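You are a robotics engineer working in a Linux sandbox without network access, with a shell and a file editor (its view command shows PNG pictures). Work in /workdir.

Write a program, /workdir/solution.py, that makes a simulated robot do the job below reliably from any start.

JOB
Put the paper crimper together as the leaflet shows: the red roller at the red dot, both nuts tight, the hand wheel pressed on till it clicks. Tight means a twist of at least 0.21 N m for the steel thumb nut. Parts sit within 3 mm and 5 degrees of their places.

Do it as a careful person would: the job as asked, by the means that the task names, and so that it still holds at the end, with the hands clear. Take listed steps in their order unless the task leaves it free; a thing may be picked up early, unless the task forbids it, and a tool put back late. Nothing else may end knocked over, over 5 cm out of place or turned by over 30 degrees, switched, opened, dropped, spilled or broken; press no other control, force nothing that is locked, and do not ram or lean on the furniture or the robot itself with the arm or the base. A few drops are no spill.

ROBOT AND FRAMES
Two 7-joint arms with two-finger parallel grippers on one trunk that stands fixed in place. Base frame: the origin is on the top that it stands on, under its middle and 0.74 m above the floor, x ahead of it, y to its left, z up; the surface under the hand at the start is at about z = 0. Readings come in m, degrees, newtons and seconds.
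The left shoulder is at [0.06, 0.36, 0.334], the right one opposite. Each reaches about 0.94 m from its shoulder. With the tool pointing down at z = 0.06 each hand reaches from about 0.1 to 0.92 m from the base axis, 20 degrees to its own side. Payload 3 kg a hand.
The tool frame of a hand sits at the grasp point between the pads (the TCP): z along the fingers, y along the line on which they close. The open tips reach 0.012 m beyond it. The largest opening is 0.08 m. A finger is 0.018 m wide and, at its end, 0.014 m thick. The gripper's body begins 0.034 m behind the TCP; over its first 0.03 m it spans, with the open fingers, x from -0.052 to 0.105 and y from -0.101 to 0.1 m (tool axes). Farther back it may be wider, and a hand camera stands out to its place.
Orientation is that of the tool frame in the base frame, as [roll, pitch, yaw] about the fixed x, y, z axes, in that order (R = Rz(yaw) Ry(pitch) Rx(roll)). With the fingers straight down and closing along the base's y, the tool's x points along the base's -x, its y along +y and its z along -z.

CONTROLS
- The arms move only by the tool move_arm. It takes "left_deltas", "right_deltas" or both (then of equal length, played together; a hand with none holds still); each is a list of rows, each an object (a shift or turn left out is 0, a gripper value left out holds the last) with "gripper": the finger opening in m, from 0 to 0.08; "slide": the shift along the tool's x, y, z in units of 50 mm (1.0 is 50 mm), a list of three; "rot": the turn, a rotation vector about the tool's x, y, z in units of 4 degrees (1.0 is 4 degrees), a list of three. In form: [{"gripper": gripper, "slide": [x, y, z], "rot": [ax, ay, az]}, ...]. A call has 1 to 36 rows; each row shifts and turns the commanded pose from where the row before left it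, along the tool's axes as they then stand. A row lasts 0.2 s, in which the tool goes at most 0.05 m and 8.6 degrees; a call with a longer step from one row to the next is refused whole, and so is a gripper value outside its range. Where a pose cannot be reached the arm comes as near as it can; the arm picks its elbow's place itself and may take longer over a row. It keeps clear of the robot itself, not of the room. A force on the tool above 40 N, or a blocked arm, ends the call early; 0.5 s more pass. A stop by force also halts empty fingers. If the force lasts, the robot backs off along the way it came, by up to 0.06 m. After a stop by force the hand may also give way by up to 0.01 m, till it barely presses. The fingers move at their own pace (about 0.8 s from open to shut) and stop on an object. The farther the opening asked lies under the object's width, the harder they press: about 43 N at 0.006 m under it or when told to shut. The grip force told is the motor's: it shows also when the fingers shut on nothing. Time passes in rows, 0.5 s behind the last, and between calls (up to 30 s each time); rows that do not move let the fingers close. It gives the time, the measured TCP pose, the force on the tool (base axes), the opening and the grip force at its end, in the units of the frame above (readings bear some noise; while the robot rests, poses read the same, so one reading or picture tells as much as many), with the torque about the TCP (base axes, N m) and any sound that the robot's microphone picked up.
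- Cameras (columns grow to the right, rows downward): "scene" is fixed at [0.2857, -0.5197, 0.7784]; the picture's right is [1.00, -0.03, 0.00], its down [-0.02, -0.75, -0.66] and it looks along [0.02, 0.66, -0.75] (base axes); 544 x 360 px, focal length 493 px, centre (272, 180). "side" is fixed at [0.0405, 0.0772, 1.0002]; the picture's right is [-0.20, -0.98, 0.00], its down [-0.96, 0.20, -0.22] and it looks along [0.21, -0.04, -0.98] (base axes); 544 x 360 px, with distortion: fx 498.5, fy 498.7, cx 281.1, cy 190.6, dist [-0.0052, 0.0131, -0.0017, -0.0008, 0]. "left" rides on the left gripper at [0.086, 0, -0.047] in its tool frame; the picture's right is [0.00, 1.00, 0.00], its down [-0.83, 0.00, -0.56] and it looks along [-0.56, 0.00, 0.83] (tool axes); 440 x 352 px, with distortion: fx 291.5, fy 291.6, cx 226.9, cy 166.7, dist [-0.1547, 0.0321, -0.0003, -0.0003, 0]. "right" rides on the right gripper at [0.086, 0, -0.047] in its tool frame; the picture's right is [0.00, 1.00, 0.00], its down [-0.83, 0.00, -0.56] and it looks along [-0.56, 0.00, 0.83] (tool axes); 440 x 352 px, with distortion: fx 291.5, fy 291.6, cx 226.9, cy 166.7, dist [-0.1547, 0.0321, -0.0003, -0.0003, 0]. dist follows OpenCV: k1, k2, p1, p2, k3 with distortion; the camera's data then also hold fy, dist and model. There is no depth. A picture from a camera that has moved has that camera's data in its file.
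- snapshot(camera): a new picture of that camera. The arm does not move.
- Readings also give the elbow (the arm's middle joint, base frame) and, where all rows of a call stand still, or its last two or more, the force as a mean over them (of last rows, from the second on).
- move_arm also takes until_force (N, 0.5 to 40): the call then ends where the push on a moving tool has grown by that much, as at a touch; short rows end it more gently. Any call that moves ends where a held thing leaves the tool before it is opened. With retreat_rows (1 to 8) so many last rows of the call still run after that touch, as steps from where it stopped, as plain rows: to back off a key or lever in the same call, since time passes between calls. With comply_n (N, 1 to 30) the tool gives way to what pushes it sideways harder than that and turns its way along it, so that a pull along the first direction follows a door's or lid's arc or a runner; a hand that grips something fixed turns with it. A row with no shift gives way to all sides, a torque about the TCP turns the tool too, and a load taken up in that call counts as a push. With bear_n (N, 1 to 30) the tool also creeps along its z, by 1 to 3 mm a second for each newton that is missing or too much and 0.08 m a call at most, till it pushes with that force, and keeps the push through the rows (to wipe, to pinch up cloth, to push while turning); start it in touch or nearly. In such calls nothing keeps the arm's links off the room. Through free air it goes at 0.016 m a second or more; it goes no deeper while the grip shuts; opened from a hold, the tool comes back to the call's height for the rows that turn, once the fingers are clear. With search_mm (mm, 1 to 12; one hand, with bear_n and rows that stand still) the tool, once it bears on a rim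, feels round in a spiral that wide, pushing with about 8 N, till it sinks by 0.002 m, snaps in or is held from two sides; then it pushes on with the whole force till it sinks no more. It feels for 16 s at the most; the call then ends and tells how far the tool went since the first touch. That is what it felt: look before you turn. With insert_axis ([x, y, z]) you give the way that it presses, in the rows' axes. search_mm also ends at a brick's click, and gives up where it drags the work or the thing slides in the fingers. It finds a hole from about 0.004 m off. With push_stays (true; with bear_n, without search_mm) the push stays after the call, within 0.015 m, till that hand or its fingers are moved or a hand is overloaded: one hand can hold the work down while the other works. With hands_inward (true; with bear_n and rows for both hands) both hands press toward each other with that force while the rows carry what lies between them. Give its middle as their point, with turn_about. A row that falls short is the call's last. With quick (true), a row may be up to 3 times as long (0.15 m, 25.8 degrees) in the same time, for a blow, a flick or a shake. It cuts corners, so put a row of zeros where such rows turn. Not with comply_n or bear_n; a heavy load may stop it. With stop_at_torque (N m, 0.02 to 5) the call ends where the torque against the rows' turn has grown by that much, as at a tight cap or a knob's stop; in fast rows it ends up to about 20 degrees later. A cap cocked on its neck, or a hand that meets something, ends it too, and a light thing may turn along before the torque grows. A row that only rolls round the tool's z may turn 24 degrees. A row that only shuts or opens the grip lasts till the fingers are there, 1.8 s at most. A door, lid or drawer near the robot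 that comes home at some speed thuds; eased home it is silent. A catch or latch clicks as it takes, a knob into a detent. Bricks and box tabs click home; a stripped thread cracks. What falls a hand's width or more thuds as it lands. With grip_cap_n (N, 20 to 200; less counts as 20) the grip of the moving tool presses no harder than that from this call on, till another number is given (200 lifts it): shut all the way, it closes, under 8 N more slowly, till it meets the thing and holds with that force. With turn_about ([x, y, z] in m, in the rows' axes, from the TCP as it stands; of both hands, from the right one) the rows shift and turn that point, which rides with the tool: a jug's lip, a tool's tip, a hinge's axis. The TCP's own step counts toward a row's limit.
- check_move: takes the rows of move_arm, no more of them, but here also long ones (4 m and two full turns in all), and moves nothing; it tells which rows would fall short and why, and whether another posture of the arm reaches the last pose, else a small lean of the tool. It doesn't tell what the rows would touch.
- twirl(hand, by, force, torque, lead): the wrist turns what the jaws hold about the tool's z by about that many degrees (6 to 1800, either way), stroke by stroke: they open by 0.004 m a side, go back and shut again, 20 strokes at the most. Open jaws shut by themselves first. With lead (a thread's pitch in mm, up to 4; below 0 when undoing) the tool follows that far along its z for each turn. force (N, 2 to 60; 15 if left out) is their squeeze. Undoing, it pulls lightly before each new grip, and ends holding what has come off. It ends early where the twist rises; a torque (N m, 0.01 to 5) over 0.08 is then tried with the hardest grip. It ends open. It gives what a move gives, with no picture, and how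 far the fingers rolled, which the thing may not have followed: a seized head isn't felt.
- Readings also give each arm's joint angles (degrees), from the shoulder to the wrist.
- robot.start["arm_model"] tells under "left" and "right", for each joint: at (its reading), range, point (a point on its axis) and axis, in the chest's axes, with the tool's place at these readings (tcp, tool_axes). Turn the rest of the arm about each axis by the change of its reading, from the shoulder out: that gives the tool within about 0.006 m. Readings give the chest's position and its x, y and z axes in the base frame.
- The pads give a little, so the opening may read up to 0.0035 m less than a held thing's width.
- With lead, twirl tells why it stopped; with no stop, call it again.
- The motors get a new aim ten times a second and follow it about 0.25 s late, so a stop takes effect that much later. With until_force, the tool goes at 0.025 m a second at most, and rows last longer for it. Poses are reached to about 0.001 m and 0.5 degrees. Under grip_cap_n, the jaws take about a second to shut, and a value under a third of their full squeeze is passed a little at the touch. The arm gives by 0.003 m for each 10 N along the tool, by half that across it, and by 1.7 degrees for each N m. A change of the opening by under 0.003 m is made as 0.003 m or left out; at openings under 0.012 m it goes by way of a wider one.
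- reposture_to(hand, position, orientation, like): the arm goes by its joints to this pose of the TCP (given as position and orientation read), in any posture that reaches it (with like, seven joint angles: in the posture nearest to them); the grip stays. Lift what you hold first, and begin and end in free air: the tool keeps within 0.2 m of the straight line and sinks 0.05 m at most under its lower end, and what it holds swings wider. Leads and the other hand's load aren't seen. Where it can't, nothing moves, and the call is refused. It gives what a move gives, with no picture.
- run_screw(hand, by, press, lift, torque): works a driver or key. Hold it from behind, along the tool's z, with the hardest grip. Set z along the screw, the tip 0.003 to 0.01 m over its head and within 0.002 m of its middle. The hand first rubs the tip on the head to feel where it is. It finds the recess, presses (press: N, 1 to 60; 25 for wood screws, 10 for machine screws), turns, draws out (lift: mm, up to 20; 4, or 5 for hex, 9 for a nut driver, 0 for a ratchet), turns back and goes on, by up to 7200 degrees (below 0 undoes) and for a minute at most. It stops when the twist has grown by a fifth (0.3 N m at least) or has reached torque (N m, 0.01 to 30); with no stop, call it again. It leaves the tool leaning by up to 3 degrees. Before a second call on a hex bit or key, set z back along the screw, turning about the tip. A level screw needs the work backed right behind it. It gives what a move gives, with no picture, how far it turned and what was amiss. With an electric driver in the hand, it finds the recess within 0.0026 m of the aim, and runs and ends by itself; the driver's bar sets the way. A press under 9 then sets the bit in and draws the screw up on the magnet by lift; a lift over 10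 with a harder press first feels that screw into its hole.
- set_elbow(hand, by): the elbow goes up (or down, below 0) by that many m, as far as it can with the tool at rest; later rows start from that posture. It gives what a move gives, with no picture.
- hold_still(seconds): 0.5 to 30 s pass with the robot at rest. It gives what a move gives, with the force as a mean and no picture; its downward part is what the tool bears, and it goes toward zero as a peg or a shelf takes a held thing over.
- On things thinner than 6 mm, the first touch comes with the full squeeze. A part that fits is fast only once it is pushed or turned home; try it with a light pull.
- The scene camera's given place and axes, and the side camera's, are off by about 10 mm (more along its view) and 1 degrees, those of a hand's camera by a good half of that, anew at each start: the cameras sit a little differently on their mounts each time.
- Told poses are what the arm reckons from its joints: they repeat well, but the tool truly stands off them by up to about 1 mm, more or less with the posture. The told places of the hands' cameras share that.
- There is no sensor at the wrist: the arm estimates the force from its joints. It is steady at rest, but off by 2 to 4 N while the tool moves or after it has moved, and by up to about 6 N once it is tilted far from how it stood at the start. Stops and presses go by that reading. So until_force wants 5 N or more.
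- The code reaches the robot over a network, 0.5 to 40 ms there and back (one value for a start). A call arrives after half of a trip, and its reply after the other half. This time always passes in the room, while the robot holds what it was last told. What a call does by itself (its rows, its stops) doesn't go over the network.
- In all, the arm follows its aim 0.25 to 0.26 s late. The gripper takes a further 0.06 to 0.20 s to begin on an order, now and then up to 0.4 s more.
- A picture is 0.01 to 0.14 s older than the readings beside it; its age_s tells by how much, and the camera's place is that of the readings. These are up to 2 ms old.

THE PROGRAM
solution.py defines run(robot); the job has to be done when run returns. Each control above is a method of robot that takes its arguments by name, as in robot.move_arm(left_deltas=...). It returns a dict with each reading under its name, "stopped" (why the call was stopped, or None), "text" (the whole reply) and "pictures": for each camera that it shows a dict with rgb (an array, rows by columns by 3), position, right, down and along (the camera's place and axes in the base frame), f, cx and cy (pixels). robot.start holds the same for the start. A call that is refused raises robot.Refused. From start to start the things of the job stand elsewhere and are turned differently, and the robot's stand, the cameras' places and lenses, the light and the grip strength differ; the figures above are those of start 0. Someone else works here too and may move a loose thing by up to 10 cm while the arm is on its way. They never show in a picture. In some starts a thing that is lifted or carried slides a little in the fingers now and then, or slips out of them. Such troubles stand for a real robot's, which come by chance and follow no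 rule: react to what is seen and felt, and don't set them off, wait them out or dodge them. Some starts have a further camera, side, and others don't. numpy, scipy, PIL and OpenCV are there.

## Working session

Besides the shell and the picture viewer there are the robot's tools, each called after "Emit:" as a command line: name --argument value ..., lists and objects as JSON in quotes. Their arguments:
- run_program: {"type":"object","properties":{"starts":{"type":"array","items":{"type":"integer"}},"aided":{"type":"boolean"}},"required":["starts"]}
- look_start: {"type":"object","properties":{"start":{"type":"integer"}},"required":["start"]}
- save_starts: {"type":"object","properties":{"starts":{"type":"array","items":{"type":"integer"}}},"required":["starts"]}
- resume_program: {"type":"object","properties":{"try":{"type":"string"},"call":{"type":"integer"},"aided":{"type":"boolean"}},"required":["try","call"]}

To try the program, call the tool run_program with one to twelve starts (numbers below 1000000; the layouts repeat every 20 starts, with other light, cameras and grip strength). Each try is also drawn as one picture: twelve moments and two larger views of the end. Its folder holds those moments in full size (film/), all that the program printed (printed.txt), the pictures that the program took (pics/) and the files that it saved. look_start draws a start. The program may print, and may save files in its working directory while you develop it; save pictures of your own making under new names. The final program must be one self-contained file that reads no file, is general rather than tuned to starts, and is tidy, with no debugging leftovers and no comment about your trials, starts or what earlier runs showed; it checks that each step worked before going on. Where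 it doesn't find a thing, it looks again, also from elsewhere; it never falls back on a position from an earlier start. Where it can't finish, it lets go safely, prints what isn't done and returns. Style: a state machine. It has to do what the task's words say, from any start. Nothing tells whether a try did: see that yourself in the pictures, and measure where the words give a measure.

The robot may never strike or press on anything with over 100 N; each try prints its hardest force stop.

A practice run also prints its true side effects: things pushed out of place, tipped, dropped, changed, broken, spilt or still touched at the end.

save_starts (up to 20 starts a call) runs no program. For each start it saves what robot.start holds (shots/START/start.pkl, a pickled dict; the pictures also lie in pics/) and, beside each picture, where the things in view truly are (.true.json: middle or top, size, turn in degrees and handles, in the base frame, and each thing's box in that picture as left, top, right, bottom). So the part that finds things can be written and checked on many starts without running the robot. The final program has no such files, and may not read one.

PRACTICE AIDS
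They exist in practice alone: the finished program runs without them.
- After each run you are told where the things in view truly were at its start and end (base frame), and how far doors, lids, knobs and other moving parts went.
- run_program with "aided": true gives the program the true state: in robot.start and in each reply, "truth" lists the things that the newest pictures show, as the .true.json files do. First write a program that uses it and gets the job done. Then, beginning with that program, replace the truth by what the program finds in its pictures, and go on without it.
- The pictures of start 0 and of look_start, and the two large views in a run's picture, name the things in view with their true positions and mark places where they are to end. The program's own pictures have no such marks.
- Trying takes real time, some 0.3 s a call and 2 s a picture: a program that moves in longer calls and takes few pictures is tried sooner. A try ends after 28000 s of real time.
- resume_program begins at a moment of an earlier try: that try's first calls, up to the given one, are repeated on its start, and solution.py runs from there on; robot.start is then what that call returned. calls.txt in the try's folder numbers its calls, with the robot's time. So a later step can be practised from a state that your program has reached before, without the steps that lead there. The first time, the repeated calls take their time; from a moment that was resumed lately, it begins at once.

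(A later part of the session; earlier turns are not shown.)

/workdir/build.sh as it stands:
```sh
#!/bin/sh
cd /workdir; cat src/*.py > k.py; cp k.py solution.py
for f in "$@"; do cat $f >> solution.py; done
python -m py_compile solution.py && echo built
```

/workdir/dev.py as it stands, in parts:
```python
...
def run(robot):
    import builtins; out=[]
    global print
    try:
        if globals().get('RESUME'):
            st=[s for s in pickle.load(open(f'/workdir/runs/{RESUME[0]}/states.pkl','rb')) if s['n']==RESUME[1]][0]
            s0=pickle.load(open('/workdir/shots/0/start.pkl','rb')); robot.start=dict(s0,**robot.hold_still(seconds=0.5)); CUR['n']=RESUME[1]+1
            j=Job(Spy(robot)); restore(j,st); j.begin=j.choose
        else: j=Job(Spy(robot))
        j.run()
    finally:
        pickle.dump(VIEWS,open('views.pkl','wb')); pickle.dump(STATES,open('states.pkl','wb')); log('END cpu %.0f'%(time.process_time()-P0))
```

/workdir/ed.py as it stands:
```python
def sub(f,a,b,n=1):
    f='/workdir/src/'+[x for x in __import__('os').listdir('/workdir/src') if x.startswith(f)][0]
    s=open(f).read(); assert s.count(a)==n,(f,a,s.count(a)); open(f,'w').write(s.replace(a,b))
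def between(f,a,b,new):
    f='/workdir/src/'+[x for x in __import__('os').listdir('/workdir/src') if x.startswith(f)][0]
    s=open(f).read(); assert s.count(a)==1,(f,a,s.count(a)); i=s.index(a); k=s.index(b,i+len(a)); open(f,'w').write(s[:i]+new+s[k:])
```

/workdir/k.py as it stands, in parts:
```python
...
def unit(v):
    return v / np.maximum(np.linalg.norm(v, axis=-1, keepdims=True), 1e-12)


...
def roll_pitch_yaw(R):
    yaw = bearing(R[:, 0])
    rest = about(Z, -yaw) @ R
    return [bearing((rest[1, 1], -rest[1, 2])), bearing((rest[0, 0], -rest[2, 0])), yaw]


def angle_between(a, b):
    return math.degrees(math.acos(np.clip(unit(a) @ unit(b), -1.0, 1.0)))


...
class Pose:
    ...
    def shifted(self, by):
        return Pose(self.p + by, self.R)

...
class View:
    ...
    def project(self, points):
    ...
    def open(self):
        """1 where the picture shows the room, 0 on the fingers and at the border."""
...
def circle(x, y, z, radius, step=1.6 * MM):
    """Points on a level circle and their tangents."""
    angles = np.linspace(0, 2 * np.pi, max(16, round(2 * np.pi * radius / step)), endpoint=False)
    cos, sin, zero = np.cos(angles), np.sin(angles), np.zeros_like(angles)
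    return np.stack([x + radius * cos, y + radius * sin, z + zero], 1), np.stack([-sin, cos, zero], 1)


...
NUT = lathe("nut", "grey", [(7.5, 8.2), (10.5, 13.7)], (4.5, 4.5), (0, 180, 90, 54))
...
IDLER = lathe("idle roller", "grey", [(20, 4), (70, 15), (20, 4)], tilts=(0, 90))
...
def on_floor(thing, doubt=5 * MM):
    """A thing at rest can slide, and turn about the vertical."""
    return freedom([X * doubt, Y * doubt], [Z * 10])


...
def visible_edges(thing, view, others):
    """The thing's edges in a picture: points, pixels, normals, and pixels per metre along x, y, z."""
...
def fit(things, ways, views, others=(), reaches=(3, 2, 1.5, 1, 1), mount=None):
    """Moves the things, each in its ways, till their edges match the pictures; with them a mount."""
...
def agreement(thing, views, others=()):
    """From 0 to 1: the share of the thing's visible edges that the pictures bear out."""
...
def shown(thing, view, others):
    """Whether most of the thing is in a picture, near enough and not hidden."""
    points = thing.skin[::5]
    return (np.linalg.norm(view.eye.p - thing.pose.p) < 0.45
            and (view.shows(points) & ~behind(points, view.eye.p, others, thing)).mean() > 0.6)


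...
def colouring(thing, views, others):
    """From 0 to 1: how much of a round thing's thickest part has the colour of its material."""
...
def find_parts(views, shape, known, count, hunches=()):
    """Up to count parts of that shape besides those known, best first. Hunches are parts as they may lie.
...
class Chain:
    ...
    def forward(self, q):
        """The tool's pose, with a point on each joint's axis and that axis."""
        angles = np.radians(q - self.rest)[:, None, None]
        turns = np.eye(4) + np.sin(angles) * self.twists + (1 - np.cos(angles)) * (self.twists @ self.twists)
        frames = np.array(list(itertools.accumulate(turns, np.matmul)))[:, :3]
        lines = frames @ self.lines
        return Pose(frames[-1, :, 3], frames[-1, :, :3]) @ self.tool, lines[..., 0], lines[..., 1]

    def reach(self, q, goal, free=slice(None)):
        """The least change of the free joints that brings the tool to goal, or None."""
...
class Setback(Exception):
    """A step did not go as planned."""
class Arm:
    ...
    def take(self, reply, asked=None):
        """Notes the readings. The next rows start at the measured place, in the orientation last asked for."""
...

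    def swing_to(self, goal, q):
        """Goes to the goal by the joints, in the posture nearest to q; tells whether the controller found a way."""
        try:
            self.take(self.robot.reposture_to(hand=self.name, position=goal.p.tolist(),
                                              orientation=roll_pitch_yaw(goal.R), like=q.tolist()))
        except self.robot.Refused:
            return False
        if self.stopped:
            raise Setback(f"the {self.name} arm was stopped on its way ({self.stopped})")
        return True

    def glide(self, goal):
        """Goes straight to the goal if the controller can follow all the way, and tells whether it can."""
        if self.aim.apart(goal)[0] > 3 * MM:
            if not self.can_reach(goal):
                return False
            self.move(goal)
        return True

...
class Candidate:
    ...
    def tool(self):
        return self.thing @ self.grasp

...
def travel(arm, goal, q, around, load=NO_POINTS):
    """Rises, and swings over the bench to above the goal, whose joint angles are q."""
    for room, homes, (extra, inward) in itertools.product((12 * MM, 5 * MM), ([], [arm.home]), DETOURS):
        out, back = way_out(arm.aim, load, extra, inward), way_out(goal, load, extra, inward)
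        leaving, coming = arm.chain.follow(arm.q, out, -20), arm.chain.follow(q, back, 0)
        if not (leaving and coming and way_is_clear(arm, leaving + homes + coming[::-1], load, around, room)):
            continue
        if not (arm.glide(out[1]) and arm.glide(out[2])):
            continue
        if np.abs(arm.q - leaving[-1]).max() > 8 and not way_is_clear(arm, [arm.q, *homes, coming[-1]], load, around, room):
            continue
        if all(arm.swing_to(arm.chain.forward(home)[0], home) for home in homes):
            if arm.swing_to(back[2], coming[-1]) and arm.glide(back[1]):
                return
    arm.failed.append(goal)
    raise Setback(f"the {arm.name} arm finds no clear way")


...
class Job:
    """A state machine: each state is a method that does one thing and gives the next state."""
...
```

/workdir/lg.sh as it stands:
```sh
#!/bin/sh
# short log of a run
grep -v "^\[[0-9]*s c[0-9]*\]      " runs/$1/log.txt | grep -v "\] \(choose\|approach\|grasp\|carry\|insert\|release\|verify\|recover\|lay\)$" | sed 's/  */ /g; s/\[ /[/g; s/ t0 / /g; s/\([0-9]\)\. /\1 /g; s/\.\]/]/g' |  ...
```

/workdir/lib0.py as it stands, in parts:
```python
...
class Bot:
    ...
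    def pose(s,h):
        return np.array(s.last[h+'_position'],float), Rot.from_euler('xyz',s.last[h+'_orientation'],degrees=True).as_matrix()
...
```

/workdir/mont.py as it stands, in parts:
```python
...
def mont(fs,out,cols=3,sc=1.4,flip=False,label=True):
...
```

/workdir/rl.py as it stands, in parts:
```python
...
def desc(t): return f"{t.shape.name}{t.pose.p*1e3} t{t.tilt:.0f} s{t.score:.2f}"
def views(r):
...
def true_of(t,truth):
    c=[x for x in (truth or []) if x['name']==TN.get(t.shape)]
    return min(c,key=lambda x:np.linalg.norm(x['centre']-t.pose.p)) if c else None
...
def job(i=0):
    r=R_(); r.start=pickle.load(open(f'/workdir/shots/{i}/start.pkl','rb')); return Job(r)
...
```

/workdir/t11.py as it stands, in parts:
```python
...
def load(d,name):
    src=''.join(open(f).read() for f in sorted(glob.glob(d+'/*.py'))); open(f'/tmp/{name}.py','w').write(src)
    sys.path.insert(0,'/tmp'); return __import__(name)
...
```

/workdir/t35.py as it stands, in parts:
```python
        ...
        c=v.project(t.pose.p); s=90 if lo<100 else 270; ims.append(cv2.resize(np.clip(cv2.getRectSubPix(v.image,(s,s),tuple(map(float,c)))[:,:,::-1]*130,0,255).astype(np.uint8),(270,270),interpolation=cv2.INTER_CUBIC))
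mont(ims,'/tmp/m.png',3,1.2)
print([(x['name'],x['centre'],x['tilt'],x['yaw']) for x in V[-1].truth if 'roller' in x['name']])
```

```bash
cd /workdir && ./lg.sh 035_start14 330 | tail -52; echo; ./lg.sh 035_start5 250 | sed -n 1,45p
```

```text
[565s c324] tighten
[568s c328] twist 0.01
[570s c331] twist 0.39
[573s c334] twist 0.24
[575s c337] twist 0.10
[578s c340] twist -0.13
[580s c343] twist 0.19
[583s c346] twist 0.32
[584s c348] seating 0.59 nut[408.1 9.3 117 ] s0.60 1
[584s c348] seating 0.59 nut[408.1 9.3 117 ] s1.00 1
[584s c348] true seat [-0.1 -0.3 0 ] 0
[606s c348] PLAN 23s right nut[310.3 187.6 9 ] t180 s0.46 -> table[255 40 16] t110 cost 7.6 hold [-0.4 0 9.6] | yaw-100 pit24 o41 c1.6 | yaw90 pit-46 o41 c3.9
[606s c348] inspect
[627s c366] walls [745.8 533 ] dot True base [408.2 75.3 9 ] 89.9 hand wheel[493.5 67.1 13.5] s0.55; nut[310.4 187.8 9 ] t180 s0.46
[635s c366] PLAN 8s right nut[310.4 187.8 9 ] t180 s0.46 -> table[255 40 16] t110 cost 7.6 hold [-0.4 0 9.6] | yaw-100 pit24 o41 c1.6 | yaw90 pit-46 o41 c3.9
[643s c374] err [0.5 -0.1 0 ]
[654s c386] inspect
[669s c404] SETBACK no nut shows where one was expected
[671s c406] survey
[731s c441] walls [745.8 533 ] dot True base [408.2 75.3 9 ] 89.9 hand wheel[493.6 67.2 13.5] s0.55
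[731s c441] SETBACK no nut is found
[731s c441] survey
[763s c454] REFUSED reposture_to it found no way there; nothing moved
[794s c475] walls [745.8 533 ] dot True base [408.2 75.3 9 ] 89.9 hand wheel[493.4 66.8 13.5] s0.55; nut[250.8 44.5 13.7] t90 s0.34
[796s c475] PLAN 2s right nut[250.8 44.5 13.7] t90 s0.34 -> table[225 115 10.7] t14 cost 6.0 hold [2.3 0 13.1] | yaw-90 pit-48 o41 c2.3 | yaw180 pit28 o41 c2.5
[796s c475] inspect
[815s c491] SETBACK no nut shows where one was expected
[817s c493] survey
[887s c528] walls [745.8 533 ] dot True base [408.2 75.3 9 ] 89.9 hand wheel[493.6 67.1 13.5] s0.55
[887s c528] SETBACK no nut is found
[887s c528] survey
[904s c540] walls [745.8 533 ] dot True base [408.2 75.3 9 ] 89.9 hand wheel[493.6 67.1 13.5] s0.55; nut[514.2 529.2 11.2] t65 s0.40
[907s c540] SETBACK there is no way to bring the thumb nut to its place
[907s c540] survey
[965s c573] walls [745.8 533 ] dot True base [408.2 75.3 9 ] 89.9 hand wheel[493.7 67 13.5] s0.55; nut[250.8 44.7 13.7] t90 s0.35
[966s c573] PLAN 1s right nut[250.8 44.7 13.7] t90 s0.35 -> table[255 40 10.7] t14 cost 6.2 hold [-3.1 0 12.1] | yaw90 pit28 o41 c2.1 | yaw-90 pit-48 o41 c2.9
[966s c573] inspect
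[985s c589] SETBACK no nut shows where one was expected
[988s c591] survey
[1054s c626] walls [745.8 533 ] dot True base [408.2 75.3 9 ] 89.9 hand wheel[493.7 67.3 13.5] s0.55; nut[377.5 -281.2 9 ] s0.32
[1056s c626] SETBACK there is no way to bring the thumb nut to its place
[1056s c626] survey
[1113s c659] walls [745.8 533 ] dot True base [408.2 75.3 9 ] 89.9 hand wheel[493.8 67.2 13.5] s0.55; nut[440.6 -328.3 27 ] s0.26
[1113s c659] PLAN 0s right nut[440.6 -328.3 27 ] s0.26 -> ('thumb nut', 66) cost 0.6 hold [0 0 6.5] | yaw-0 pit-0 o41 c0.4 | yaw-0 pit-0 o41 c0.0
[1113s c659] inspect
[1131s c675] SETBACK no nut shows where one was expected
[1133s c677] survey
[1201s c712] walls [745.8 533 ] dot True base [408.2 75.3 9 ] 89.9 hand wheel[493.6 67 13.5] s0.55; nut[67.8 276.6 7.9] t39 s0.27
[1209s c712] SETBACK there is no way to bring the thumb nut to its place
[1209s c712] give_up
[1209s c712] finish
[1215s c713] END cpu 490

[0s c0] begin
[173s c34] walls [747.3 532 ] dot True base [408.4 75.5 9 ] 90.0 plate[184.4 52.3 5 ] s0.76; red roller[508.5 -55.3 62 ] s0.64; sleeve[479.5 -165.6 66 ] s0.85; sleeve[399.6 296.8 66 ] s0.79; hand wheel[478.2 19.8 13.5] s0.58; idle roller[454.6 146.5 
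[204s c34] PLAN 31s right bush[322.3 332.6 8 ] s0.65 -> ('lower bush', -15.5) cost 3.1 hold [0 0 14] | yaw110 pit-0 o35 c0.5 | yaw70 pit-0 o35 c1.4
[212s c40] err [0 0.4 0 ]
[220s c51] over seat [0 0.2 0.2]
[221s c54] seating 0.72 bush[408.4 60 19 ] s0.65 1
[221s c54] seating 0.72 bush[408.4 60 19 ] s1.00 1
[221s c54] true seat [-0.4 0 0 ] 0
[248s c54] PLAN 26s right bush[321.3 -84.6 8 ] s0.65 -> ('lower bush', 15.5) cost 4.3 hold [0 0 14] | yaw-0 pit-0 o35 c0.3 | yaw60 pit-0 o35 c2.8
[254s c62] GONE bush[321.3 -84.6 8 ] s0.65 ([0.255, -0.093, 0.008], 0)
[254s c62] SETBACK the bush is no longer where it was
[255s c64] survey
[273s c86] walls [747.3 532 ] dot True base [408.4 75.5 9 ] 90.0 plate[184.7 52.1 5 ] s0.76; red roller[508.5 -55.4 62 ] s0.64; sleeve[479.6 -165.4 66 ] s0.85; sleeve[399.6 297.8 66 ] s0.79; hand wheel[478.1 19.8 13.5] s0.58; idle roller[454.5 146.5 
[282s c86] PLAN 9s right bush[487.6 -240.6 8 ] s0.54 -> ('lower bush', 15.5) cost 4.1 hold [0 0 14] | yaw60 pit-0 o35 c0.1 | yaw60 pit-0 o35 c2.8
[282s c86] inspect
[292s c102] walls [747.3 532 ] dot True base [408.4 75.5 9 ] 90.0 plate[184.7 52.1 5 ] s0.76; red roller[508.5 -55.4 62 ] s0.64; sleeve[479.6 -165.4 66 ] s0.85; sleeve[399.6 297.8 66 ] s0.79; hand wheel[478.1 19.8 13.5] s0.58; idle roller[454.5 146.5
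[303s c102] PLAN 11s right bush[242.3 100.5 8 ] s0.46 -> ('lower bush', 15.5) cost 4.3 hold [0 0 14] | yaw-0 pit-0 o35 c0.3 | yaw60 pit-0 o35 c2.8
[303s c102] inspect
[315s c120] walls [747.3 532 ] dot True base [408.4 75.5 9 ] 90.0 plate[184.7 52.1 5 ] s0.76; red roller[508.5 -55.4 62 ] s0.64; sleeve[479.6 -165.4 66 ] s0.85; sleeve[399.6 297.8 66 ] s0.79; hand wheel[478.1 19.8 13.5] s0.58; idle roller[454.5 146.5
[352s c120] PLAN 37s right bush[487.5 -240.6 8 ] s0.75 -> ('lower bush', 15.5) cost 4.1 hold [0 0 14] | yaw60 pit-0 o35 c0.1 | yaw60 pit-0 o35 c2.8
[360s c128] err [0.4 0.5 0 ]
[370s c140] sag 4.0 [-0.7 -0 -4.3]
[370s c140] over seat [0.4 0.1 4.3]
[374s c143] seating 0.70 bush[408.4 91 19 ] s0.75 1
[374s c143] seating 0.70 bush[408.4 91 19 ] s1.00 1
[374s c143] true seat [-0.4 0 0 ] 0
[375s c143] PLAN 1s right red roller[508.5 -55.4 62 ] s0.64 -> ('red roller', -15.5) cost 0.2 hold [0 0 47] | yaw-0 pit-0 o22 c0.0 | yaw-0 pit-0 o22 c0.0
[380s c151] err [0.6 0.6 0 ]
[388s c162] over seat [1 0.8 -0 ]
[390s c165] seating 0.46 red roller[408.4 60 69 ] s0.64 1
[390s c165] seating 0.46 red roller[408.4 60 69 ] s1.00 1
[390s c165] true seat [0.6 0 0 ] 0
[391s c165] PLAN 1s right idle roller[454.5 146.5 55 ] s0.49 -> ('idle roller', 15.5) cost 0.2 hold [0 0 49] | yaw-0 pit-0 o22 c0.0 | yaw70 pit-0 o22 c0.0
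[393s c170] GONE idle roller[454.5 146.5 55 ] s0.49 ([0.454, 0.146, 0.055], 0)
[393s c170] SETBACK the idle roller is no longer where it was
[393s c170] survey
[448s c190] walls [747.3 532 ] dot True base [408.4 75.5 9 ] 90.0 plate[184.5 52.1 5 ] s0.76; sleeve[479.8 -165.4 66 ] s0.85; sleeve[399.5 297.8 66 ] s0.79; hand wheel[478.1 20 13.5] s0.58; nut[301 97.1 9 ] s0.68; nut[299 40.4 9 ] s0.65; bush[223.7 -
[449s c190] PLAN 1s right idle roller[454.4 146.8 55 ] s0.54 -> ('idle roller', 15.5) cost 0.2 hold [0 0 49] | yaw-0 pit-0 o22 c0.0 | yaw70 pit-0 o22 c0.0
[457s c193] GONE idle roller[454.4 146.8 55 ] s0.54 ([0.454, 0.146, 0.055], 0)
[457s c193] SETBACK the idle roller is no longer where it was
[457s c193] survey
[499s c213] walls [747.3 532 ] dot True base [408.4 75.5 9 ] 90.0 plate[184.5 52.1 5 ] s0.76; sleeve[479.5 -165.5 66 ] s0.85; sleeve[399.5 297.6 66 ] s0.79; hand wheel[478.1 20 13.5] s0.58; nut[301 97.3 9 ] s0.68; nut[298.9 40.6 9 ] s0.65; bush[223.8
[500s c213] PLAN 1s right idle roller[454.4 146.8 55 ] s0.53 -> ('idle roller', 15.5) cost 0.2 hold [0 0 49] | yaw-0 pit-0 o22 c0.0 | yaw70 pit-0 o22 c0.0
[509s c219] GONE idle roller[454.4 146.8 55 ] s0.53 ([0.454, 0.146, 0.055], 0)
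[509s c219] SETBACK the idle roller is no longer where it was
```

```bash
cd /workdir && grep -n "" runs/035_start3/log.txt | grep -A42 "PLAN.*plate" | head -60 | cut -c1-220; echo ......; grep -n "" runs/035_start4/log.txt | grep -B22 -A12 -m1 "REFUSED" | cut -c1-240
```

```text
226:[346s c205]   PLAN 12s right plate[227.  288.2   5. ] t0 s0.71 -> ('plate', 0) cost 9.7 hold [32.5  0.  42.2] | yaw-100 pit-40 o54 c4.7 | yaw-90 pit-40 o54 c0.9
227:[346s c205] approach
228:[348s c207]      move_ l [299.  -80.3 186.9] w34.8 F [-0.2, -0.3, -1.0]    
229:[349s c208]      repos l [360.1 330.4 620.3] w34.8 F [-0.3, 0.9, -0.2]    
230:[351s c209]      repos r [217.7 237.  190.1] w31.9 F [1.0, 2.8, 2.4]    
231:[351s c210]      move_ r [217.6 237.  190. ] w53.9 F [1.0, 2.8, 2.5]    
232:[352s c213]      move_ r [218.8 236.9  61.4] w53.9 F [0.7, 1.9, 0.8]    
233:[353s c214]   err [ 0.1 -1.4  0. ]
234:[353s c214] grasp
235:[353s c215]      move_ r [217.6 236.3  24.5] w53.9 F [-0.6, 3.2, 0.8]    
236:[354s c216]      move_ r [218.3 236.5  16.5] w53.9 F [-1.4, 0.7, 2.2] {'until_force': 10}   
237:[355s c217]      move_ r [218.2 236.4  16.7] w39.6 F [-1.5, 0.1, 1.6]    
238:[356s c218]      move_ r [217.8 236.4  40.7] w39.6 F [1.0, 1.8, -3.2]    
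239:[356s c218] carry
240:[358s c220]      move_ r [217.7 235.4 192.6] w39.6 F [-0.1, 1.8, -3.6]    
241:[359s c222]      move_ r [264.4 184.5 192.1] w39.6 F [-1.1, 2.5, -0.9]    
242:[359s c223]    REFUSED reposture_to it found no way there; nothing moved
243:[360s c225]      move_ r [263.6 184.7 231.3] w39.6 F [0.8, 1.5, -0.7]    
244:[360s c227]      move_ r [310.6 130.4 233. ] w39.6 F [0.1, 0.8, 0.5]    
245:[360s c228]    REFUSED reposture_to it found no way there; nothing moved
246:[361s c230]      move_ r [380.   50.2 232.2] w39.6 F [-0.7, 1.6, 0.2]    
247:[362s c231]    REFUSED reposture_to it found no way there; nothing moved
248:[363s c233]      move_ r [379.4  50.7 282.4] w39.6 F [-0.5, 0.8, -0.8]    
249:[363s c234]    REFUSED reposture_to it found no way there; nothing moved
250:[363s c235]    REFUSED reposture_to it found no way there; nothing moved
251:[364s c237]      move_ r [379.9  50.4 342.2] w39.6 F [-0.3, 2.3, -2.7]    
252:[364s c238]    REFUSED reposture_to it found no way there; nothing moved
253:[365s c239]    check right hand would fall short: row 1, 2, 3 (row 1: joint 5, 6 at its end (1 is at the shoulder); short by 0.008 m and 0.0 degrees; another posture of the arm reaches the last pose)
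254:[365s c240]    REFUSED reposture_to it found no way there; nothing moved
255:[365s c241]    REFUSED reposture_to it found no way there; nothing moved
256:[365s c242]    REFUSED reposture_to it found no way there; nothing moved
257:[366s c243]    REFUSED reposture_to it found no way there; nothing moved
258:[366s c244]    REFUSED reposture_to it found no way there; nothing moved
259:[366s c245]    REFUSED reposture_to it found no way there; nothing moved
260:[367s c246]    REFUSED reposture_to it found no way there; nothing moved
261:[367s c247]    REFUSED reposture_to it found no way there; nothing moved
262:[367s c248]    check right hand would fall short: row 1, 2, 3 (row 1: joint 5, 6 at its end (1 is at the shoulder); short by 0.008 m and 0.0 degrees; another posture of the arm reaches the last pose)
263:[368s c249]    REFUSED reposture_to it found no way there; nothing moved
264:[368s c250]    REFUSED reposture_to it found no way there; nothing moved
265:[368s c251]    REFUSED reposture_to it found no way there; nothing moved
266:[369s c252]    REFUSED reposture_to it found no way there; nothing moved
267:[369s c253]    REFUSED reposture_to it found no way there; nothing moved
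268:[369s c254]    REFUSED reposture_to it found no way there; nothing moved
--
344:[434s c327]   PLAN 5s right plate[228.  288.5   5. ] t0 s0.71 -> ('plate', 0) cost 8.2 hold [32.5  0.  42.2] | yaw-100 pit-40 o54 c4.6 | yaw-90 pit-40 o54 c0.9
345:[434s c327] approach
346:[436s c329]      move_ r [380.1  49.8 315.1] w79.6 F [-0.2, 1.5, 0.2]    
347:[437s c330]      repos r [264.8 184.  189.8] w79.6 F [-0.6, 3.4, 1.9]    
348:[438s c332]      move_ r [218.7 236.9 190.3] w79.6 F [-0.3, 1.4, 0.2]    
349:[438s c333]      move_ r [218.5 237.2 190.6] w53.7 F [0.1, -0.1, 1.5]    
350:[439s c336]      move_ r [219.1 237.8  61.6] w53.7 F [-0.4, 0.0, 0.8]    
351:[440s c337]   err [-0.3 -1.2  0. ]
352:[440s c337] grasp
353:[440s c338]      move_ r [218.8 236.5  24.3] w53.7 F [-1.6, 1.2, 2.0]    
354:[441s c339]      move_ r [218.8 236.3  16.6] w53.7 F [-1.0, 1.1, 1.1] {'until_force': 10}   
355:[441s c340]      move_ r [218.8 236.3  16.6] w39.6 F [-1.1, 0.8, 1.2]    
356:[442s c341]      move_ r [218.9 235.9  40.6] w39.6 F [-0.7, 2.2, -2.2]    
357:[442s c341] carry
358:[446s c343]      move_ r [218.7 235.2 192.2] w39.6 F [-0.2, 1.3, -2.5]    
359:[447s c345]      move_ r [265.5 184.1 192.4] w39.6 F [-1.2, 2.7, -1.2]    
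......
352:[500s c331]      move_ r [ 379.3 -179.9  330.9] w79.8 F [-0.2, 1.9, 3.6]    
353:[501s c333]      move_ r [ 419.7 -119.5  329.3] w79.8 F [-0.4, 0.3, 1.0]    
354:[502s c335]      move_ r [421.4 119.7 329.3] w79.8 F [0.8, 1.2, 1.0]    
355:[503s c337]      move_ r [379.9 120.4 329.9] w79.8 F [0.5, 1.6, 0.1]    
356:[525s c338]   walls [754.3 533. ] dot True base [408.   74.9   9. ] 90.0 hand wheel[486.6  47.1  13.5] t0 s0.56; nut[317.9   6.6   9. ] t0 s0.67; nut[328.7 367.1   9. ] t0 s0.62; bush[268.3  65.1  10.4] t90 s0.54
357:[525s c338] choose
358:[535s c338]   PLAN 9s left bush[268.3  65.1  10.4] t90 s0.54 -> table[225.   10.    9.6] t21 cost 10.2 hold [ 2.5  0.  10.9] | yaw162 pit-44 o35 c4.4 | yaw135 pit25 o35 c3.7
359:[535s c338] inspect
360:[540s c339]      repos r [282.3  73.8 186.9] w79.8 F [1.6, 0.4, 1.8]    
361:[540s c341]      move_ r [281.3  72.6 101. ] w79.8 F [0.3, 1.3, 0.8]    
362:[541s c344]      move_ r [281.8  72.5 187.1] w79.8 F [0.7, 0.3, -0.2]    
363:[542s c345]      repos r [276.5  51.7 186.5] w79.8 F [1.0, 0.3, 0.1]    
364:[543s c347]      move_ r [276.1  50.6 100.6] w79.8 F [1.3, 2.2, 0.6]    
365:[544s c350]      move_ r [276.4  50.4 187.8] w79.8 F [0.6, 0.4, 0.6]    
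366:[544s c351]      repos r [254.4  57.6 186.9] w79.8 F [1.1, 0.8, 0.8]    
367:[545s c353]      move_ r [254.   56.6 100.8] w79.8 F [-0.3, 1.6, 0.7]    
368:[546s c354]   walls [754.3 533. ] dot True base [408.   74.9   9. ] 90.0 hand wheel[486.6  47.1  13.5] t0 s0.56; nut[317.9   6.6   9. ] t0 s0.67; nut[328.7 367.1   9. ] t0 s0.62; bush[268.   65.3  10.4] t90 s0.66
369:[546s c354] choose
370:[552s c354]   PLAN 6s left bush[268.   65.3  10.4] t90 s0.66 -> table[225.   10.    9.6] t21 cost 12.5 hold [-1.2  0.  11.1] | yaw162 pit-48 o35 c6.0 | yaw135 pit21 o35 c3.5
371:[552s c354] approach
372:[553s c356]      move_ r [254.4  56.3 187.3] w79.8 F [0.9, 0.3, 0.4]    
373:[554s c357]      repos r [ 339.7 -419.8  550.2] w79.8 F [1.4, 1.5, 1.1]    
374:[554s c358]    REFUSED reposture_to it found no way there; nothing moved
375:[555s c359]      repos l [260.7  67.2 229.4] w80.0 F [0.0, -0.4, 0.3]    
376:[556s c360]      move_ l [260.8  67.2 229.3] w35.3 F [0.3, -0.6, 0.3]    
377:[557s c363]      move_ l [261.1  67.6  64.1] w35.3 F [-0.1, -0.6, 0.6]    
378:[558s c364]   err [-0.2 -0.4 -0.6]
379:[558s c364] grasp
380:[558s c365]      move_ l [260.5  67.5  35. ] w35.3 F [1.3, 0.3, 0.2]    
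381:[559s c366]      move_ l [260.6  67.8  20. ] w35.3 F [-0.2, -1.3, 0.9] {'until_force': 10}   
382:[559s c367]      move_ l [260.7  67.7  19. ] w19.5 F [-0.3, -0.9, 0.6]    
383:[560s c368]      move_ l [260.4  68.1  43.2] w19.5 F [0.2, 0.0, -1.3]    
384:[560s c368] carry
385:[561s c370]      move_ l [260.1  68.6 195.8] w19.5 F [0.4, -0.6, -0.6]    
386:[561s c371]    REFUSED reposture_to it found no way there; nothing moved
```

```bash
cd /workdir; ls runs/035_start4; sed -n 1,3p runs/035_start4/calls.txt | cut -c1-400
```

```text
calls.txt
film
film.png
log.txt
pics
printed.txt
solution.py
states.pkl
views.pkl
1 3.0 s reposture_to
2 4.7 s reposture_to
3 5.4 s move_arm
```

```bash
cd /workdir && grep -n "" runs/035_start4/log.txt | sed -n 385,420p | cut -c1-200; cat > /tmp/exp.py <<'EOF'

def run(robot):
    np.set_printoptions(precision=1, suppress=True, linewidth=200)
    s0=pickle.load(open('/workdir/shots/0/start.pkl','rb')); r=robot.hold_still(seconds=0.5); robot.start=dict(s0,**r)
    j=Job(robot); arm=j.left if j.left.opening<0.03 and j.left.tool.p[2]<0.5 else j.right
    print(arm.name,'q',arm.q,'low',arm.chain.low,'high',arm.chain.high, arm.tool.p*1e3)
    def tr(tag,goal,q):
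        try:
            k={} if q is None else dict(like=q.tolist())
            r=robot.reposture_to(hand=arm.name,position=goal.p.tolist(),orientation=roll_pitch_yaw(goal.R),**k); arm.take(r); print(tag,'ok',arm.q,q,r.get('stopped'))
        except robot.Refused as e: print(tag,'refused',q,e)
    tr('same',arm.tool,arm.q)
    g=arm.tool.shifted(0.02*Z); tr('up',g,arm.chain.reach(arm.q,g))
    home=arm.chain.forward(arm.home)[0]
    tr('home',home,arm.home)
    tr('home any',home,None)
EOF
./build.sh dev.py /tmp/exp.py
```

```text
385:[561s c370]      move_ l [260.1  68.6 195.8] w19.5 F [0.4, -0.6, -0.6]    
386:[561s c371]    REFUSED reposture_to it found no way there; nothing moved
387:[562s c373]      move_ l [329.8  58.1 195.5] w19.5 F [-1.1, -1.3, -0.7]    
388:[563s c374]    REFUSED reposture_to it found no way there; nothing moved
389:[563s c376]      move_ l [329.4  57.5 234.8] w19.5 F [0.7, -0.3, 0.0]    
390:[564s c378]      move_ l [380.8  50.2 235.2] w19.5 F [-1.0, -0.4, -0.2]    
391:[564s c379]    REFUSED reposture_to it found no way there; nothing moved
392:[564s c380]    REFUSED reposture_to it found no way there; nothing moved
393:[565s c382]      move_ l [379.8  50.  285.5] w19.5 F [1.0, 0.3, -1.9]    
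394:[565s c383]    REFUSED reposture_to it found no way there; nothing moved
395:[565s c384]    REFUSED reposture_to it found no way there; nothing moved
396:[566s c386]      move_ l [380.4  50.3 344.2] w19.5 F [-1.1, 0.1, -1.2]    
397:[566s c387]    REFUSED reposture_to it found no way there; nothing moved
398:[567s c389]      move_ l [380.7  50.5 415.2] w19.5 F [0.3, 0.9, -0.4]    
399:[567s c390]    REFUSED reposture_to it found no way there; nothing moved
400:[567s c391]    REFUSED reposture_to it found no way there; nothing moved
401:[567s c392]    REFUSED reposture_to it found no way there; nothing moved
402:[568s c393]    REFUSED reposture_to it found no way there; nothing moved
403:[568s c394]    REFUSED reposture_to it found no way there; nothing moved
404:[568s c395]    REFUSED reposture_to it found no way there; nothing moved
405:[568s c396]    REFUSED reposture_to it found no way there; nothing moved
406:[569s c397]    REFUSED reposture_to it found no way there; nothing moved
407:[569s c398]    REFUSED reposture_to it found no way there; nothing moved
408:[569s c399]    REFUSED reposture_to it found no way there; nothing moved
409:[569s c400]    REFUSED reposture_to it found no way there; nothing moved
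410:[570s c401]    REFUSED reposture_to it found no way there; nothing moved
411:[570s c402]    REFUSED reposture_to it found no way there; nothing moved
412:[570s c403]    REFUSED reposture_to it found no way there; nothing moved
413:[570s c404]    REFUSED reposture_to it found no way there; nothing moved
414:[570s c405]    REFUSED reposture_to it found no way there; nothing moved
415:[571s c406]    REFUSED reposture_to it found no way there; nothing moved
416:[571s c407]    REFUSED reposture_to it found no way there; nothing moved
417:[571s c408]    REFUSED reposture_to it found no way there; nothing moved
418:[571s c409]    REFUSED reposture_to it found no way there; nothing moved
419:[572s c410]    REFUSED reposture_to it found no way there; nothing moved
420:[572s c411]    REFUSED reposture_to it found no way there; nothing moved
built
```

Emit:
resume_program --try "035_start3" --call 222

```text
start 3: the program ran to its end; ended at 331 s after 5 calls; force stops 0; side effects: cr plate is still touched; picture: runs/036_start3/film.png
truly, at the start (base frame, m): brass bush middle [0.275, 0.255, 0.008], turned -58.0 degrees; brass bush middle [0.472, 0.151, 0.008], turned 93.0 degrees; spacer sleeve middle [0.491, 0.42, 0.066], turned -98.0 degrees; idle roller middle [0.428, 0.267, 0.055], turned 3.0 degrees; brass bush middle [0.414, 0.144, 0.026], turned 54.0 degrees; brass bush middle [0.439, 0.189, 0.026], turned -82.0 degrees; spacer sleeve middle [0.491, -0.101, 0.066], turned -82.0 degrees; drive roller middle [0.472, 0.082, 0.062], turned -95.0 degrees; bearing plate middle [0.227, 0.289, 0.005], turned 80.0 degrees; steel thumb nut middle [0.349, 0.387, 0.009], turned -178.0 degrees; steel thumb nut middle [0.251, -0.007, 0.009],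 turned -79.0 degrees; hand wheel middle [0.499, 0.253, 0.014], turned -10.0 degrees; paper crimper leaflet middle [0.646, 0.189, 0.133], turned -89.0 degrees; parts block middle [0.456, 0.394, 0.022], turned -98.0 degrees; parts block middle [0.456, -0.075, 0.022], turned -82.0 degrees
truly, at the end (base frame, m): brass bush middle [0.275, 0.255, 0.008], turned -58.0 degrees; brass bush middle [0.316, -0.08, 0.008], turned 113.0 degrees; spacer sleeve middle [0.407, 0.241, 0.058], turned -68.0 degrees; idle roller middle [0.408, 0.19, 0.062], turned 63.0 degrees; brass bush middle [0.408, 0.159, 0.019], turned 4.0 degrees; brass bush middle [0.408, 0.19, 0.019], turned -112.0 degrees; spacer sleeve middle [0.408, 0.109, 0.058], turned -32.0 degrees; drive roller middle [0.408, 0.16, 0.069], turned -96.0 degrees; bearing plate middle [0.328, -0.14, 0.317], turned -180.0 degrees; steel thumb nut middle [0.349, 0.387, 0.009], turned -178.0 degrees; steel thumb nut middle [0.251, -0.007, 0.009], turned -79.0 degrees; hand wheel middle [0.499, 0.253, 0.014], turned -10.0 degrees; heart tile middle [0.378, -0.183, 0.013], turned -86.0 degrees; letter n tile middle [0.378, -0.24, 0.013], turned -93.0 degrees; parts block middle [0.456, -0.075, 0.022], turned -82.0 degrees; letter s tile middle [0.443, -0.24, 0.013], turned -93.0 degrees
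right q [  30.    22.4   30.8  118.8 -135.9   -6.5  -67.2] low [-164.  -99. -164.    6. -164.  -33. -209.] high [164.  99. 164. 174. 164. 179. 119.] [264.2 184.3 192.1]
same ok [  30.    22.4   30.8  118.8 -135.9   -6.5  -67.2] [  30.    22.4   30.8  118.8 -135.9   -6.5  -67.2] None
up ok [  35.    19.1   25.   118.6 -133.2   -9.8  -67.7] [  35.4   19.1   24.6  118.5 -132.9   -9.9  -67.9] None
home refused [ 36.2 -32.6   0.  146.2  -0.   66.5  36.2] it found no way there; nothing moved
home any ok [-72.4  64.2 126.4 142.  -46.4  89.   78. ] None None
```

Emit:
resume_program --try "035_start4" --call 370

```text
start 4: the program ran to its end; ended at 547 s after 5 calls; force stops 0; side effects: cr high0 is still touched; picture: runs/037_start4/film.png
truly, at the start (base frame, m): brass bush middle [0.23, -0.013, 0.008], turned 151.0 degrees; brass bush middle [0.253, 0.044, 0.008], turned -15.0 degrees; spacer sleeve middle [0.497, 0.333, 0.066], turned -108.0 degrees; idle roller middle [0.363, 0.209, 0.055], turned 4.0 degrees; brass bush middle [0.34, 0.095, 0.008], turned 7.0 degrees; brass bush middle [0.39, 0.14, 0.026], turned 163.0 degrees; spacer sleeve middle [0.426, -0.165, 0.066], turned -74.0 degrees; drive roller middle [0.399, -0.025, 0.066], turned 76.0 degrees; bearing plate middle [0.255, 0.231, 0.005], turned 118.0 degrees; steel thumb nut middle [0.329, 0.367, 0.009], turned -8.0 degrees; steel thumb nut middle [0.318, 0.007, 0.009], turned -175.0 degrees; hand wheel middle [0.487, 0.048, 0.014], turned 132.0 degrees; paper crimper leaflet middle [0.649, 0.086, 0.133], turned -91.0 degrees; parts block middle [0.458, 0.314, 0.022], turned -108.0 degrees; parts block middle [0.388, -0.144, 0.022], turned -74.0 degrees
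truly, at the end (base frame, m): brass bush middle [0.408, 0.09, 0.019], turned 31.0 degrees; brass bush middle [0.269, 0.066, 0.206], turned 72.0 degrees; spacer sleeve middle [0.408, 0.141, 0.058], turned -65.0 degrees; idle roller middle [0.408, 0.09, 0.062], turned 74.0 degrees; brass bush middle [0.408, 0.059, 0.019], turned 48.0 degrees; brass bush middle [0.408, 0.06, 0.109], turned 62.0 degrees; spacer sleeve middle [0.408, 0.009, 0.058], turned -24.0 degrees; drive roller middle [0.409, 0.06, 0.069], turned 56.0 degrees; bearing plate middle [0.408, 0.076, 0.103], turned 90.0 degrees; steel thumb nut middle [0.329, 0.367, 0.009], turned -8.0 degrees; steel thumb nut middle [0.318, 0.007, 0.009], turned -175.0 degrees; hand wheel middle [0.487, 0.048, 0.014], turned 132.0 degrees; parts block middle [0.388, -0.144, 0.022], turned -74.0 degrees; parts block middle [0.458, 0.314, 0.022], turned -108.0 degrees; paper crimper leaflet middle [0.649, 0.086, 0.133], turned -91.0 degrees; heart tile middle [0.378, -0.283, 0.013], turned -86.0 degrees
left q [  -3.2  -45.    65.1  162.7 -116.4   -6.1  -12.2] low [-164.  -99. -164.    6. -164.  -33. -209.] high [164.  99. 164. 174. 164. 179. 119.] [260.6  68.8 195.5]
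same ok [  -3.2  -45.    65.1  162.7 -116.4   -6.1  -12.2] [  -3.2  -45.    65.1  162.7 -116.4   -6.1  -12.2] None
up ok [  -4.   -51.1   63.3  161.9 -116.3  -13.   -12.7] [  -4.   -51.1   63.2  161.9 -116.   -12.9  -13.1] None
home refused [ 23.  -30.1  15.  143.3   8.2  66.2  32.8] it found no way there; nothing moved
home any refused None it found no way there; nothing moved
```

```bash
cd /workdir && ./build.sh && cat > t37.py <<'EOF'
from rl import *
j=job(3)
def path(arm,a,b):
    a,b=np.array(a,float),np.array(b,float); T=[arm.chain.forward(q)[0] for q in np.linspace(a,b,21)]; P=np.array([t.p for t in T])
    d=unit(P[-1]-P[0]); off=P-P[0]; s=np.clip(off@d,0,np.linalg.norm(P[-1]-P[0]))
    print('dev %.3f'%np.linalg.norm(off-s[:,None]*d,axis=1).max(),'lin %.3f'%np.linalg.norm(P-np.linspace(P[0],P[-1],21),axis=1).max(),'sink %.3f'%(min(P[0,2],P[-1,2])-P[:,2].min()),'tilt',np.array([angle_between(t.axis,-Z) for t in T[::2]]),P[0]*1e3,P[-1]*1e3)
path(j.right,[  35.,19.1,25.,118.6,-133.2,-9.8,-67.7],[ 36.2,-32.6,0.,146.2,-0.,66.5,36.2])
path(j.right,[  35.,19.1,25.,118.6,-133.2,-9.8,-67.7],[-72.4,64.2,126.4,142.,-46.4,89.,78. ])
path(j.left,[  -4.,-51.1,63.3,161.9,-116.3,-13.,-12.7],[ 23.,-30.1,15.,143.3,8.2,66.2,32.8])
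path(j.left,j.left.parked,[  -3.2,-45.,65.1,162.7,-116.4,-6.1,-12.2])
print(j.left.parked,j.right.parked)
EOF
python t37.py; grep -c REFUSED runs/03[2-5]*/log.txt
```

```text
built
dev 0.170 lin 0.174 sink 0.000 tilt [40.1 45.2 49.1 51.4 51.4 49.  43.8 36.1 25.9 13.8  0.1] [264.2 183.6 211.4] [ 359.9 -140.1  359.4]
dev 0.112 lin 0.155 sink 0.041 tilt [40.1 41.3 40.5 37.9 33.7 28.3 22.2 16.  10.   4.7  0.2] [264.2 183.6 211.4] [ 360.4 -140.1  360.5]
dev 0.105 lin 0.158 sink 0.000 tilt [48.  56.8 63.7 67.4 67.2 62.9 54.9 43.8 30.6 15.8  0. ] [260.4  69.2 215.2] [359.8 110.3 359.8]
dev 0.202 lin 0.241 sink 0.000 tilt [ 0.  16.6 33.5 49.7 64.2 75.4 81.6 81.4 74.8 63.  48.1] [360. 330. 620.] [260.6  69.  195.4]
[-22.9 -40.2  15.  110.2  10.2 108.7 -98. ] [-12.2 -45.5   0.  126.3   0.   99.2 -12.1]
runs/032_start17/log.txt:0
runs/032_start6/log.txt:4
runs/032_start7/log.txt:39
runs/032_start9/log.txt:0
runs/034_start0/log.txt:2
runs/034_start14/log.txt:1
runs/034_start3/log.txt:1
runs/034_start6/log.txt:24
runs/034_start7/log.txt:1
runs/034_start9/log.txt:1
runs/035_start14/log.txt:2
runs/035_start2/log.txt:0
runs/035_start3/log.txt:130
runs/035_start4/log.txt:232
runs/035_start5/log.txt:0
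runs/035_start7/log.txt:1
```

```bash
cd /workdir && cat > /tmp/e.py <<'EOF'
from ed import *
between('45','''    def swing_to(self, goal, q):''','''    def glide(self, goal):''','''    def swing_to(self, q, goal=None):
        """Goes by the joints to a posture, or to the goal in the posture nearest to it; tells whether it got there.

        A swing that is too wide for the controller is made in halves.
        """
        goal = goal or self.chain.forward(q)[0]
        try:
            self.take(self.robot.reposture_to(hand=self.name, position=goal.p.tolist(),
                                              orientation=roll_pitch_yaw(goal.R), like=q.tolist()))
        except self.robot.Refused:
            half = (q - self.q) / 2
            return (np.abs(half).max() > 12 and self.swing_to(q - half)
                    and np.abs(q - self.q).max() < 1.5 * np.abs(half).max() and self.swing_to(q, goal))
        if self.stopped:
            raise Setback(f"the {self.name} arm was stopped on its way ({self.stopped})")
        return True

''')
sub('60','''        if all(arm.swing_to(arm.chain.forward(home)[0], home) for home in homes):
            if arm.swing_to(back[2], coming[-1]) and arm.glide(back[1]):
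                return
''','''        if all(map(arm.swing_to, homes)) and arm.swing_to(coming[-1], back[2]) and arm.glide(back[1]):
            return
''')
EOF
PYTHONPATH=. python /tmp/e.py; ./build.sh; sed -n '/def swing_to/,/def look/p' src/45*; cat > t38.py <<'EOF'
from rl import *; from mont import mont
ims=[]
def crop(v,t,s,draw=True):
    c=v.project(t.pose.p); k=300/s
    im=cv2.resize(np.clip(cv2.getRectSubPix(v.image,(s,s),tuple(map(float,c)))[:,:,::-1]*130,0,255).astype(np.uint8),(300,300),interpolation=cv2.INTER_CUBIC)
    if draw:
        for u in visible_edges(t,v,[])[1]: cv2.circle(im,tuple(((u-c)*k+150).astype(int)),1,(0,0,255),-1)
    return im
A=views('035_start14')
V=[v for v in A if 475<v.n<=491]; known=[t for t in V[-1].things if not (t.shape is NUT and not t.fixed)]
h=[t for t in V[-1].things if t.shape is NUT and not t.fixed][0]
f=find_parts(V,NUT,known,1,[h]); print([desc(t) for t in f], true_of(h,V[-1].truth))
for v in V: ims.append(crop(v,f[0],90)); print(agreement(f[0],[v],known),colouring(f[0],[v],known))
A=views('035_start5')
for v in [v for v in A if v.tag=='approach' and 165<v.n<300][:5]:
    t=[t for t in v.things if t.shape is IDLER][0]; o=[x for x in v.things if x is not t]
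    tr=replace(t); fit([tr],[on_floor(tr)],[v],o)
    print(v.n,v.tool.p*1e3,desc(tr),agreement(tr,[v],o),colouring(tr,[v],o),agreement(t,[v],o),shown(t,v,o)); ims.append(crop(v,tr,150))
mont(ims,'/tmp/m.png',4,1.0)
EOF
timeout 200 python t38.py
```

```text
built
    def swing_to(self, q, goal=None):
        """Goes by the joints to a posture, or to the goal in the posture nearest to it; tells whether it got there.

        A swing that is too wide for the controller is made in halves.
        """
        goal = goal or self.chain.forward(q)[0]
        try:
            self.take(self.robot.reposture_to(hand=self.name, position=goal.p.tolist(),
                                              orientation=roll_pitch_yaw(goal.R), like=q.tolist()))
        except self.robot.Refused:
            half = (q - self.q) / 2
            return (np.abs(half).max() > 12 and self.swing_to(q - half)
                    and np.abs(q - self.q).max() < 1.5 * np.abs(half).max() and self.swing_to(q, goal))
        if self.stopped:
            raise Setback(f"the {self.name} arm was stopped on its way ({self.stopped})")
        return True

    def glide(self, goal):
        """Goes straight to the goal if the controller can follow all the way, and tells whether it can."""
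        if self.aim.apart(goal)[0] > 3 * MM:
            if not self.can_reach(goal):
                return False
            self.move(goal)
        return True

    def look(self):
['nut[250.6  44.5  13.7] t90 s0.32'] {'name': 'steel thumb nut', 'centre': [0.251, 0.044, 0.014], 'size': [0.028, 0.028, 0.018], 'yaw': -180.0, 'tilt': 90, 'foot_top_z': [-0.006, 0.034]}
0.3195035230742344 0.9520059680497205
0.264504553028891 0.9190857942089622
0.3247936015395174 0.9490690996789913
170 [454.1 147.  186.7] idle roller[455.  147.1  55. ] t0 s0.00 0.23147131192775458 0.9743841709914031 0.23901436568738266 True
193 [454.6 146.8 186.7] idle roller[455.1 147.   55. ] t0 s0.00 0.23424568015689215 0.9651925666832629 0.23124501108822998 True
216 [454.5 147.2 187.2] idle roller[455.  147.2  55. ] t0 s0.00 0.24946658992133663 0.9499408448183978 0.24009103775611668 True
219 [454.  146.6 148.9] idle roller[454.5 146.6  55. ] t0 s0.00 0.2370472708336476 0.8690845498486477 0.24798086457169788 True
244 [454.2 147.  186.8] idle roller[455.2 146.9  55. ] t0 s0.00 0.22477911371405923 0.9723163776927524 0.22220239149006207 True
```

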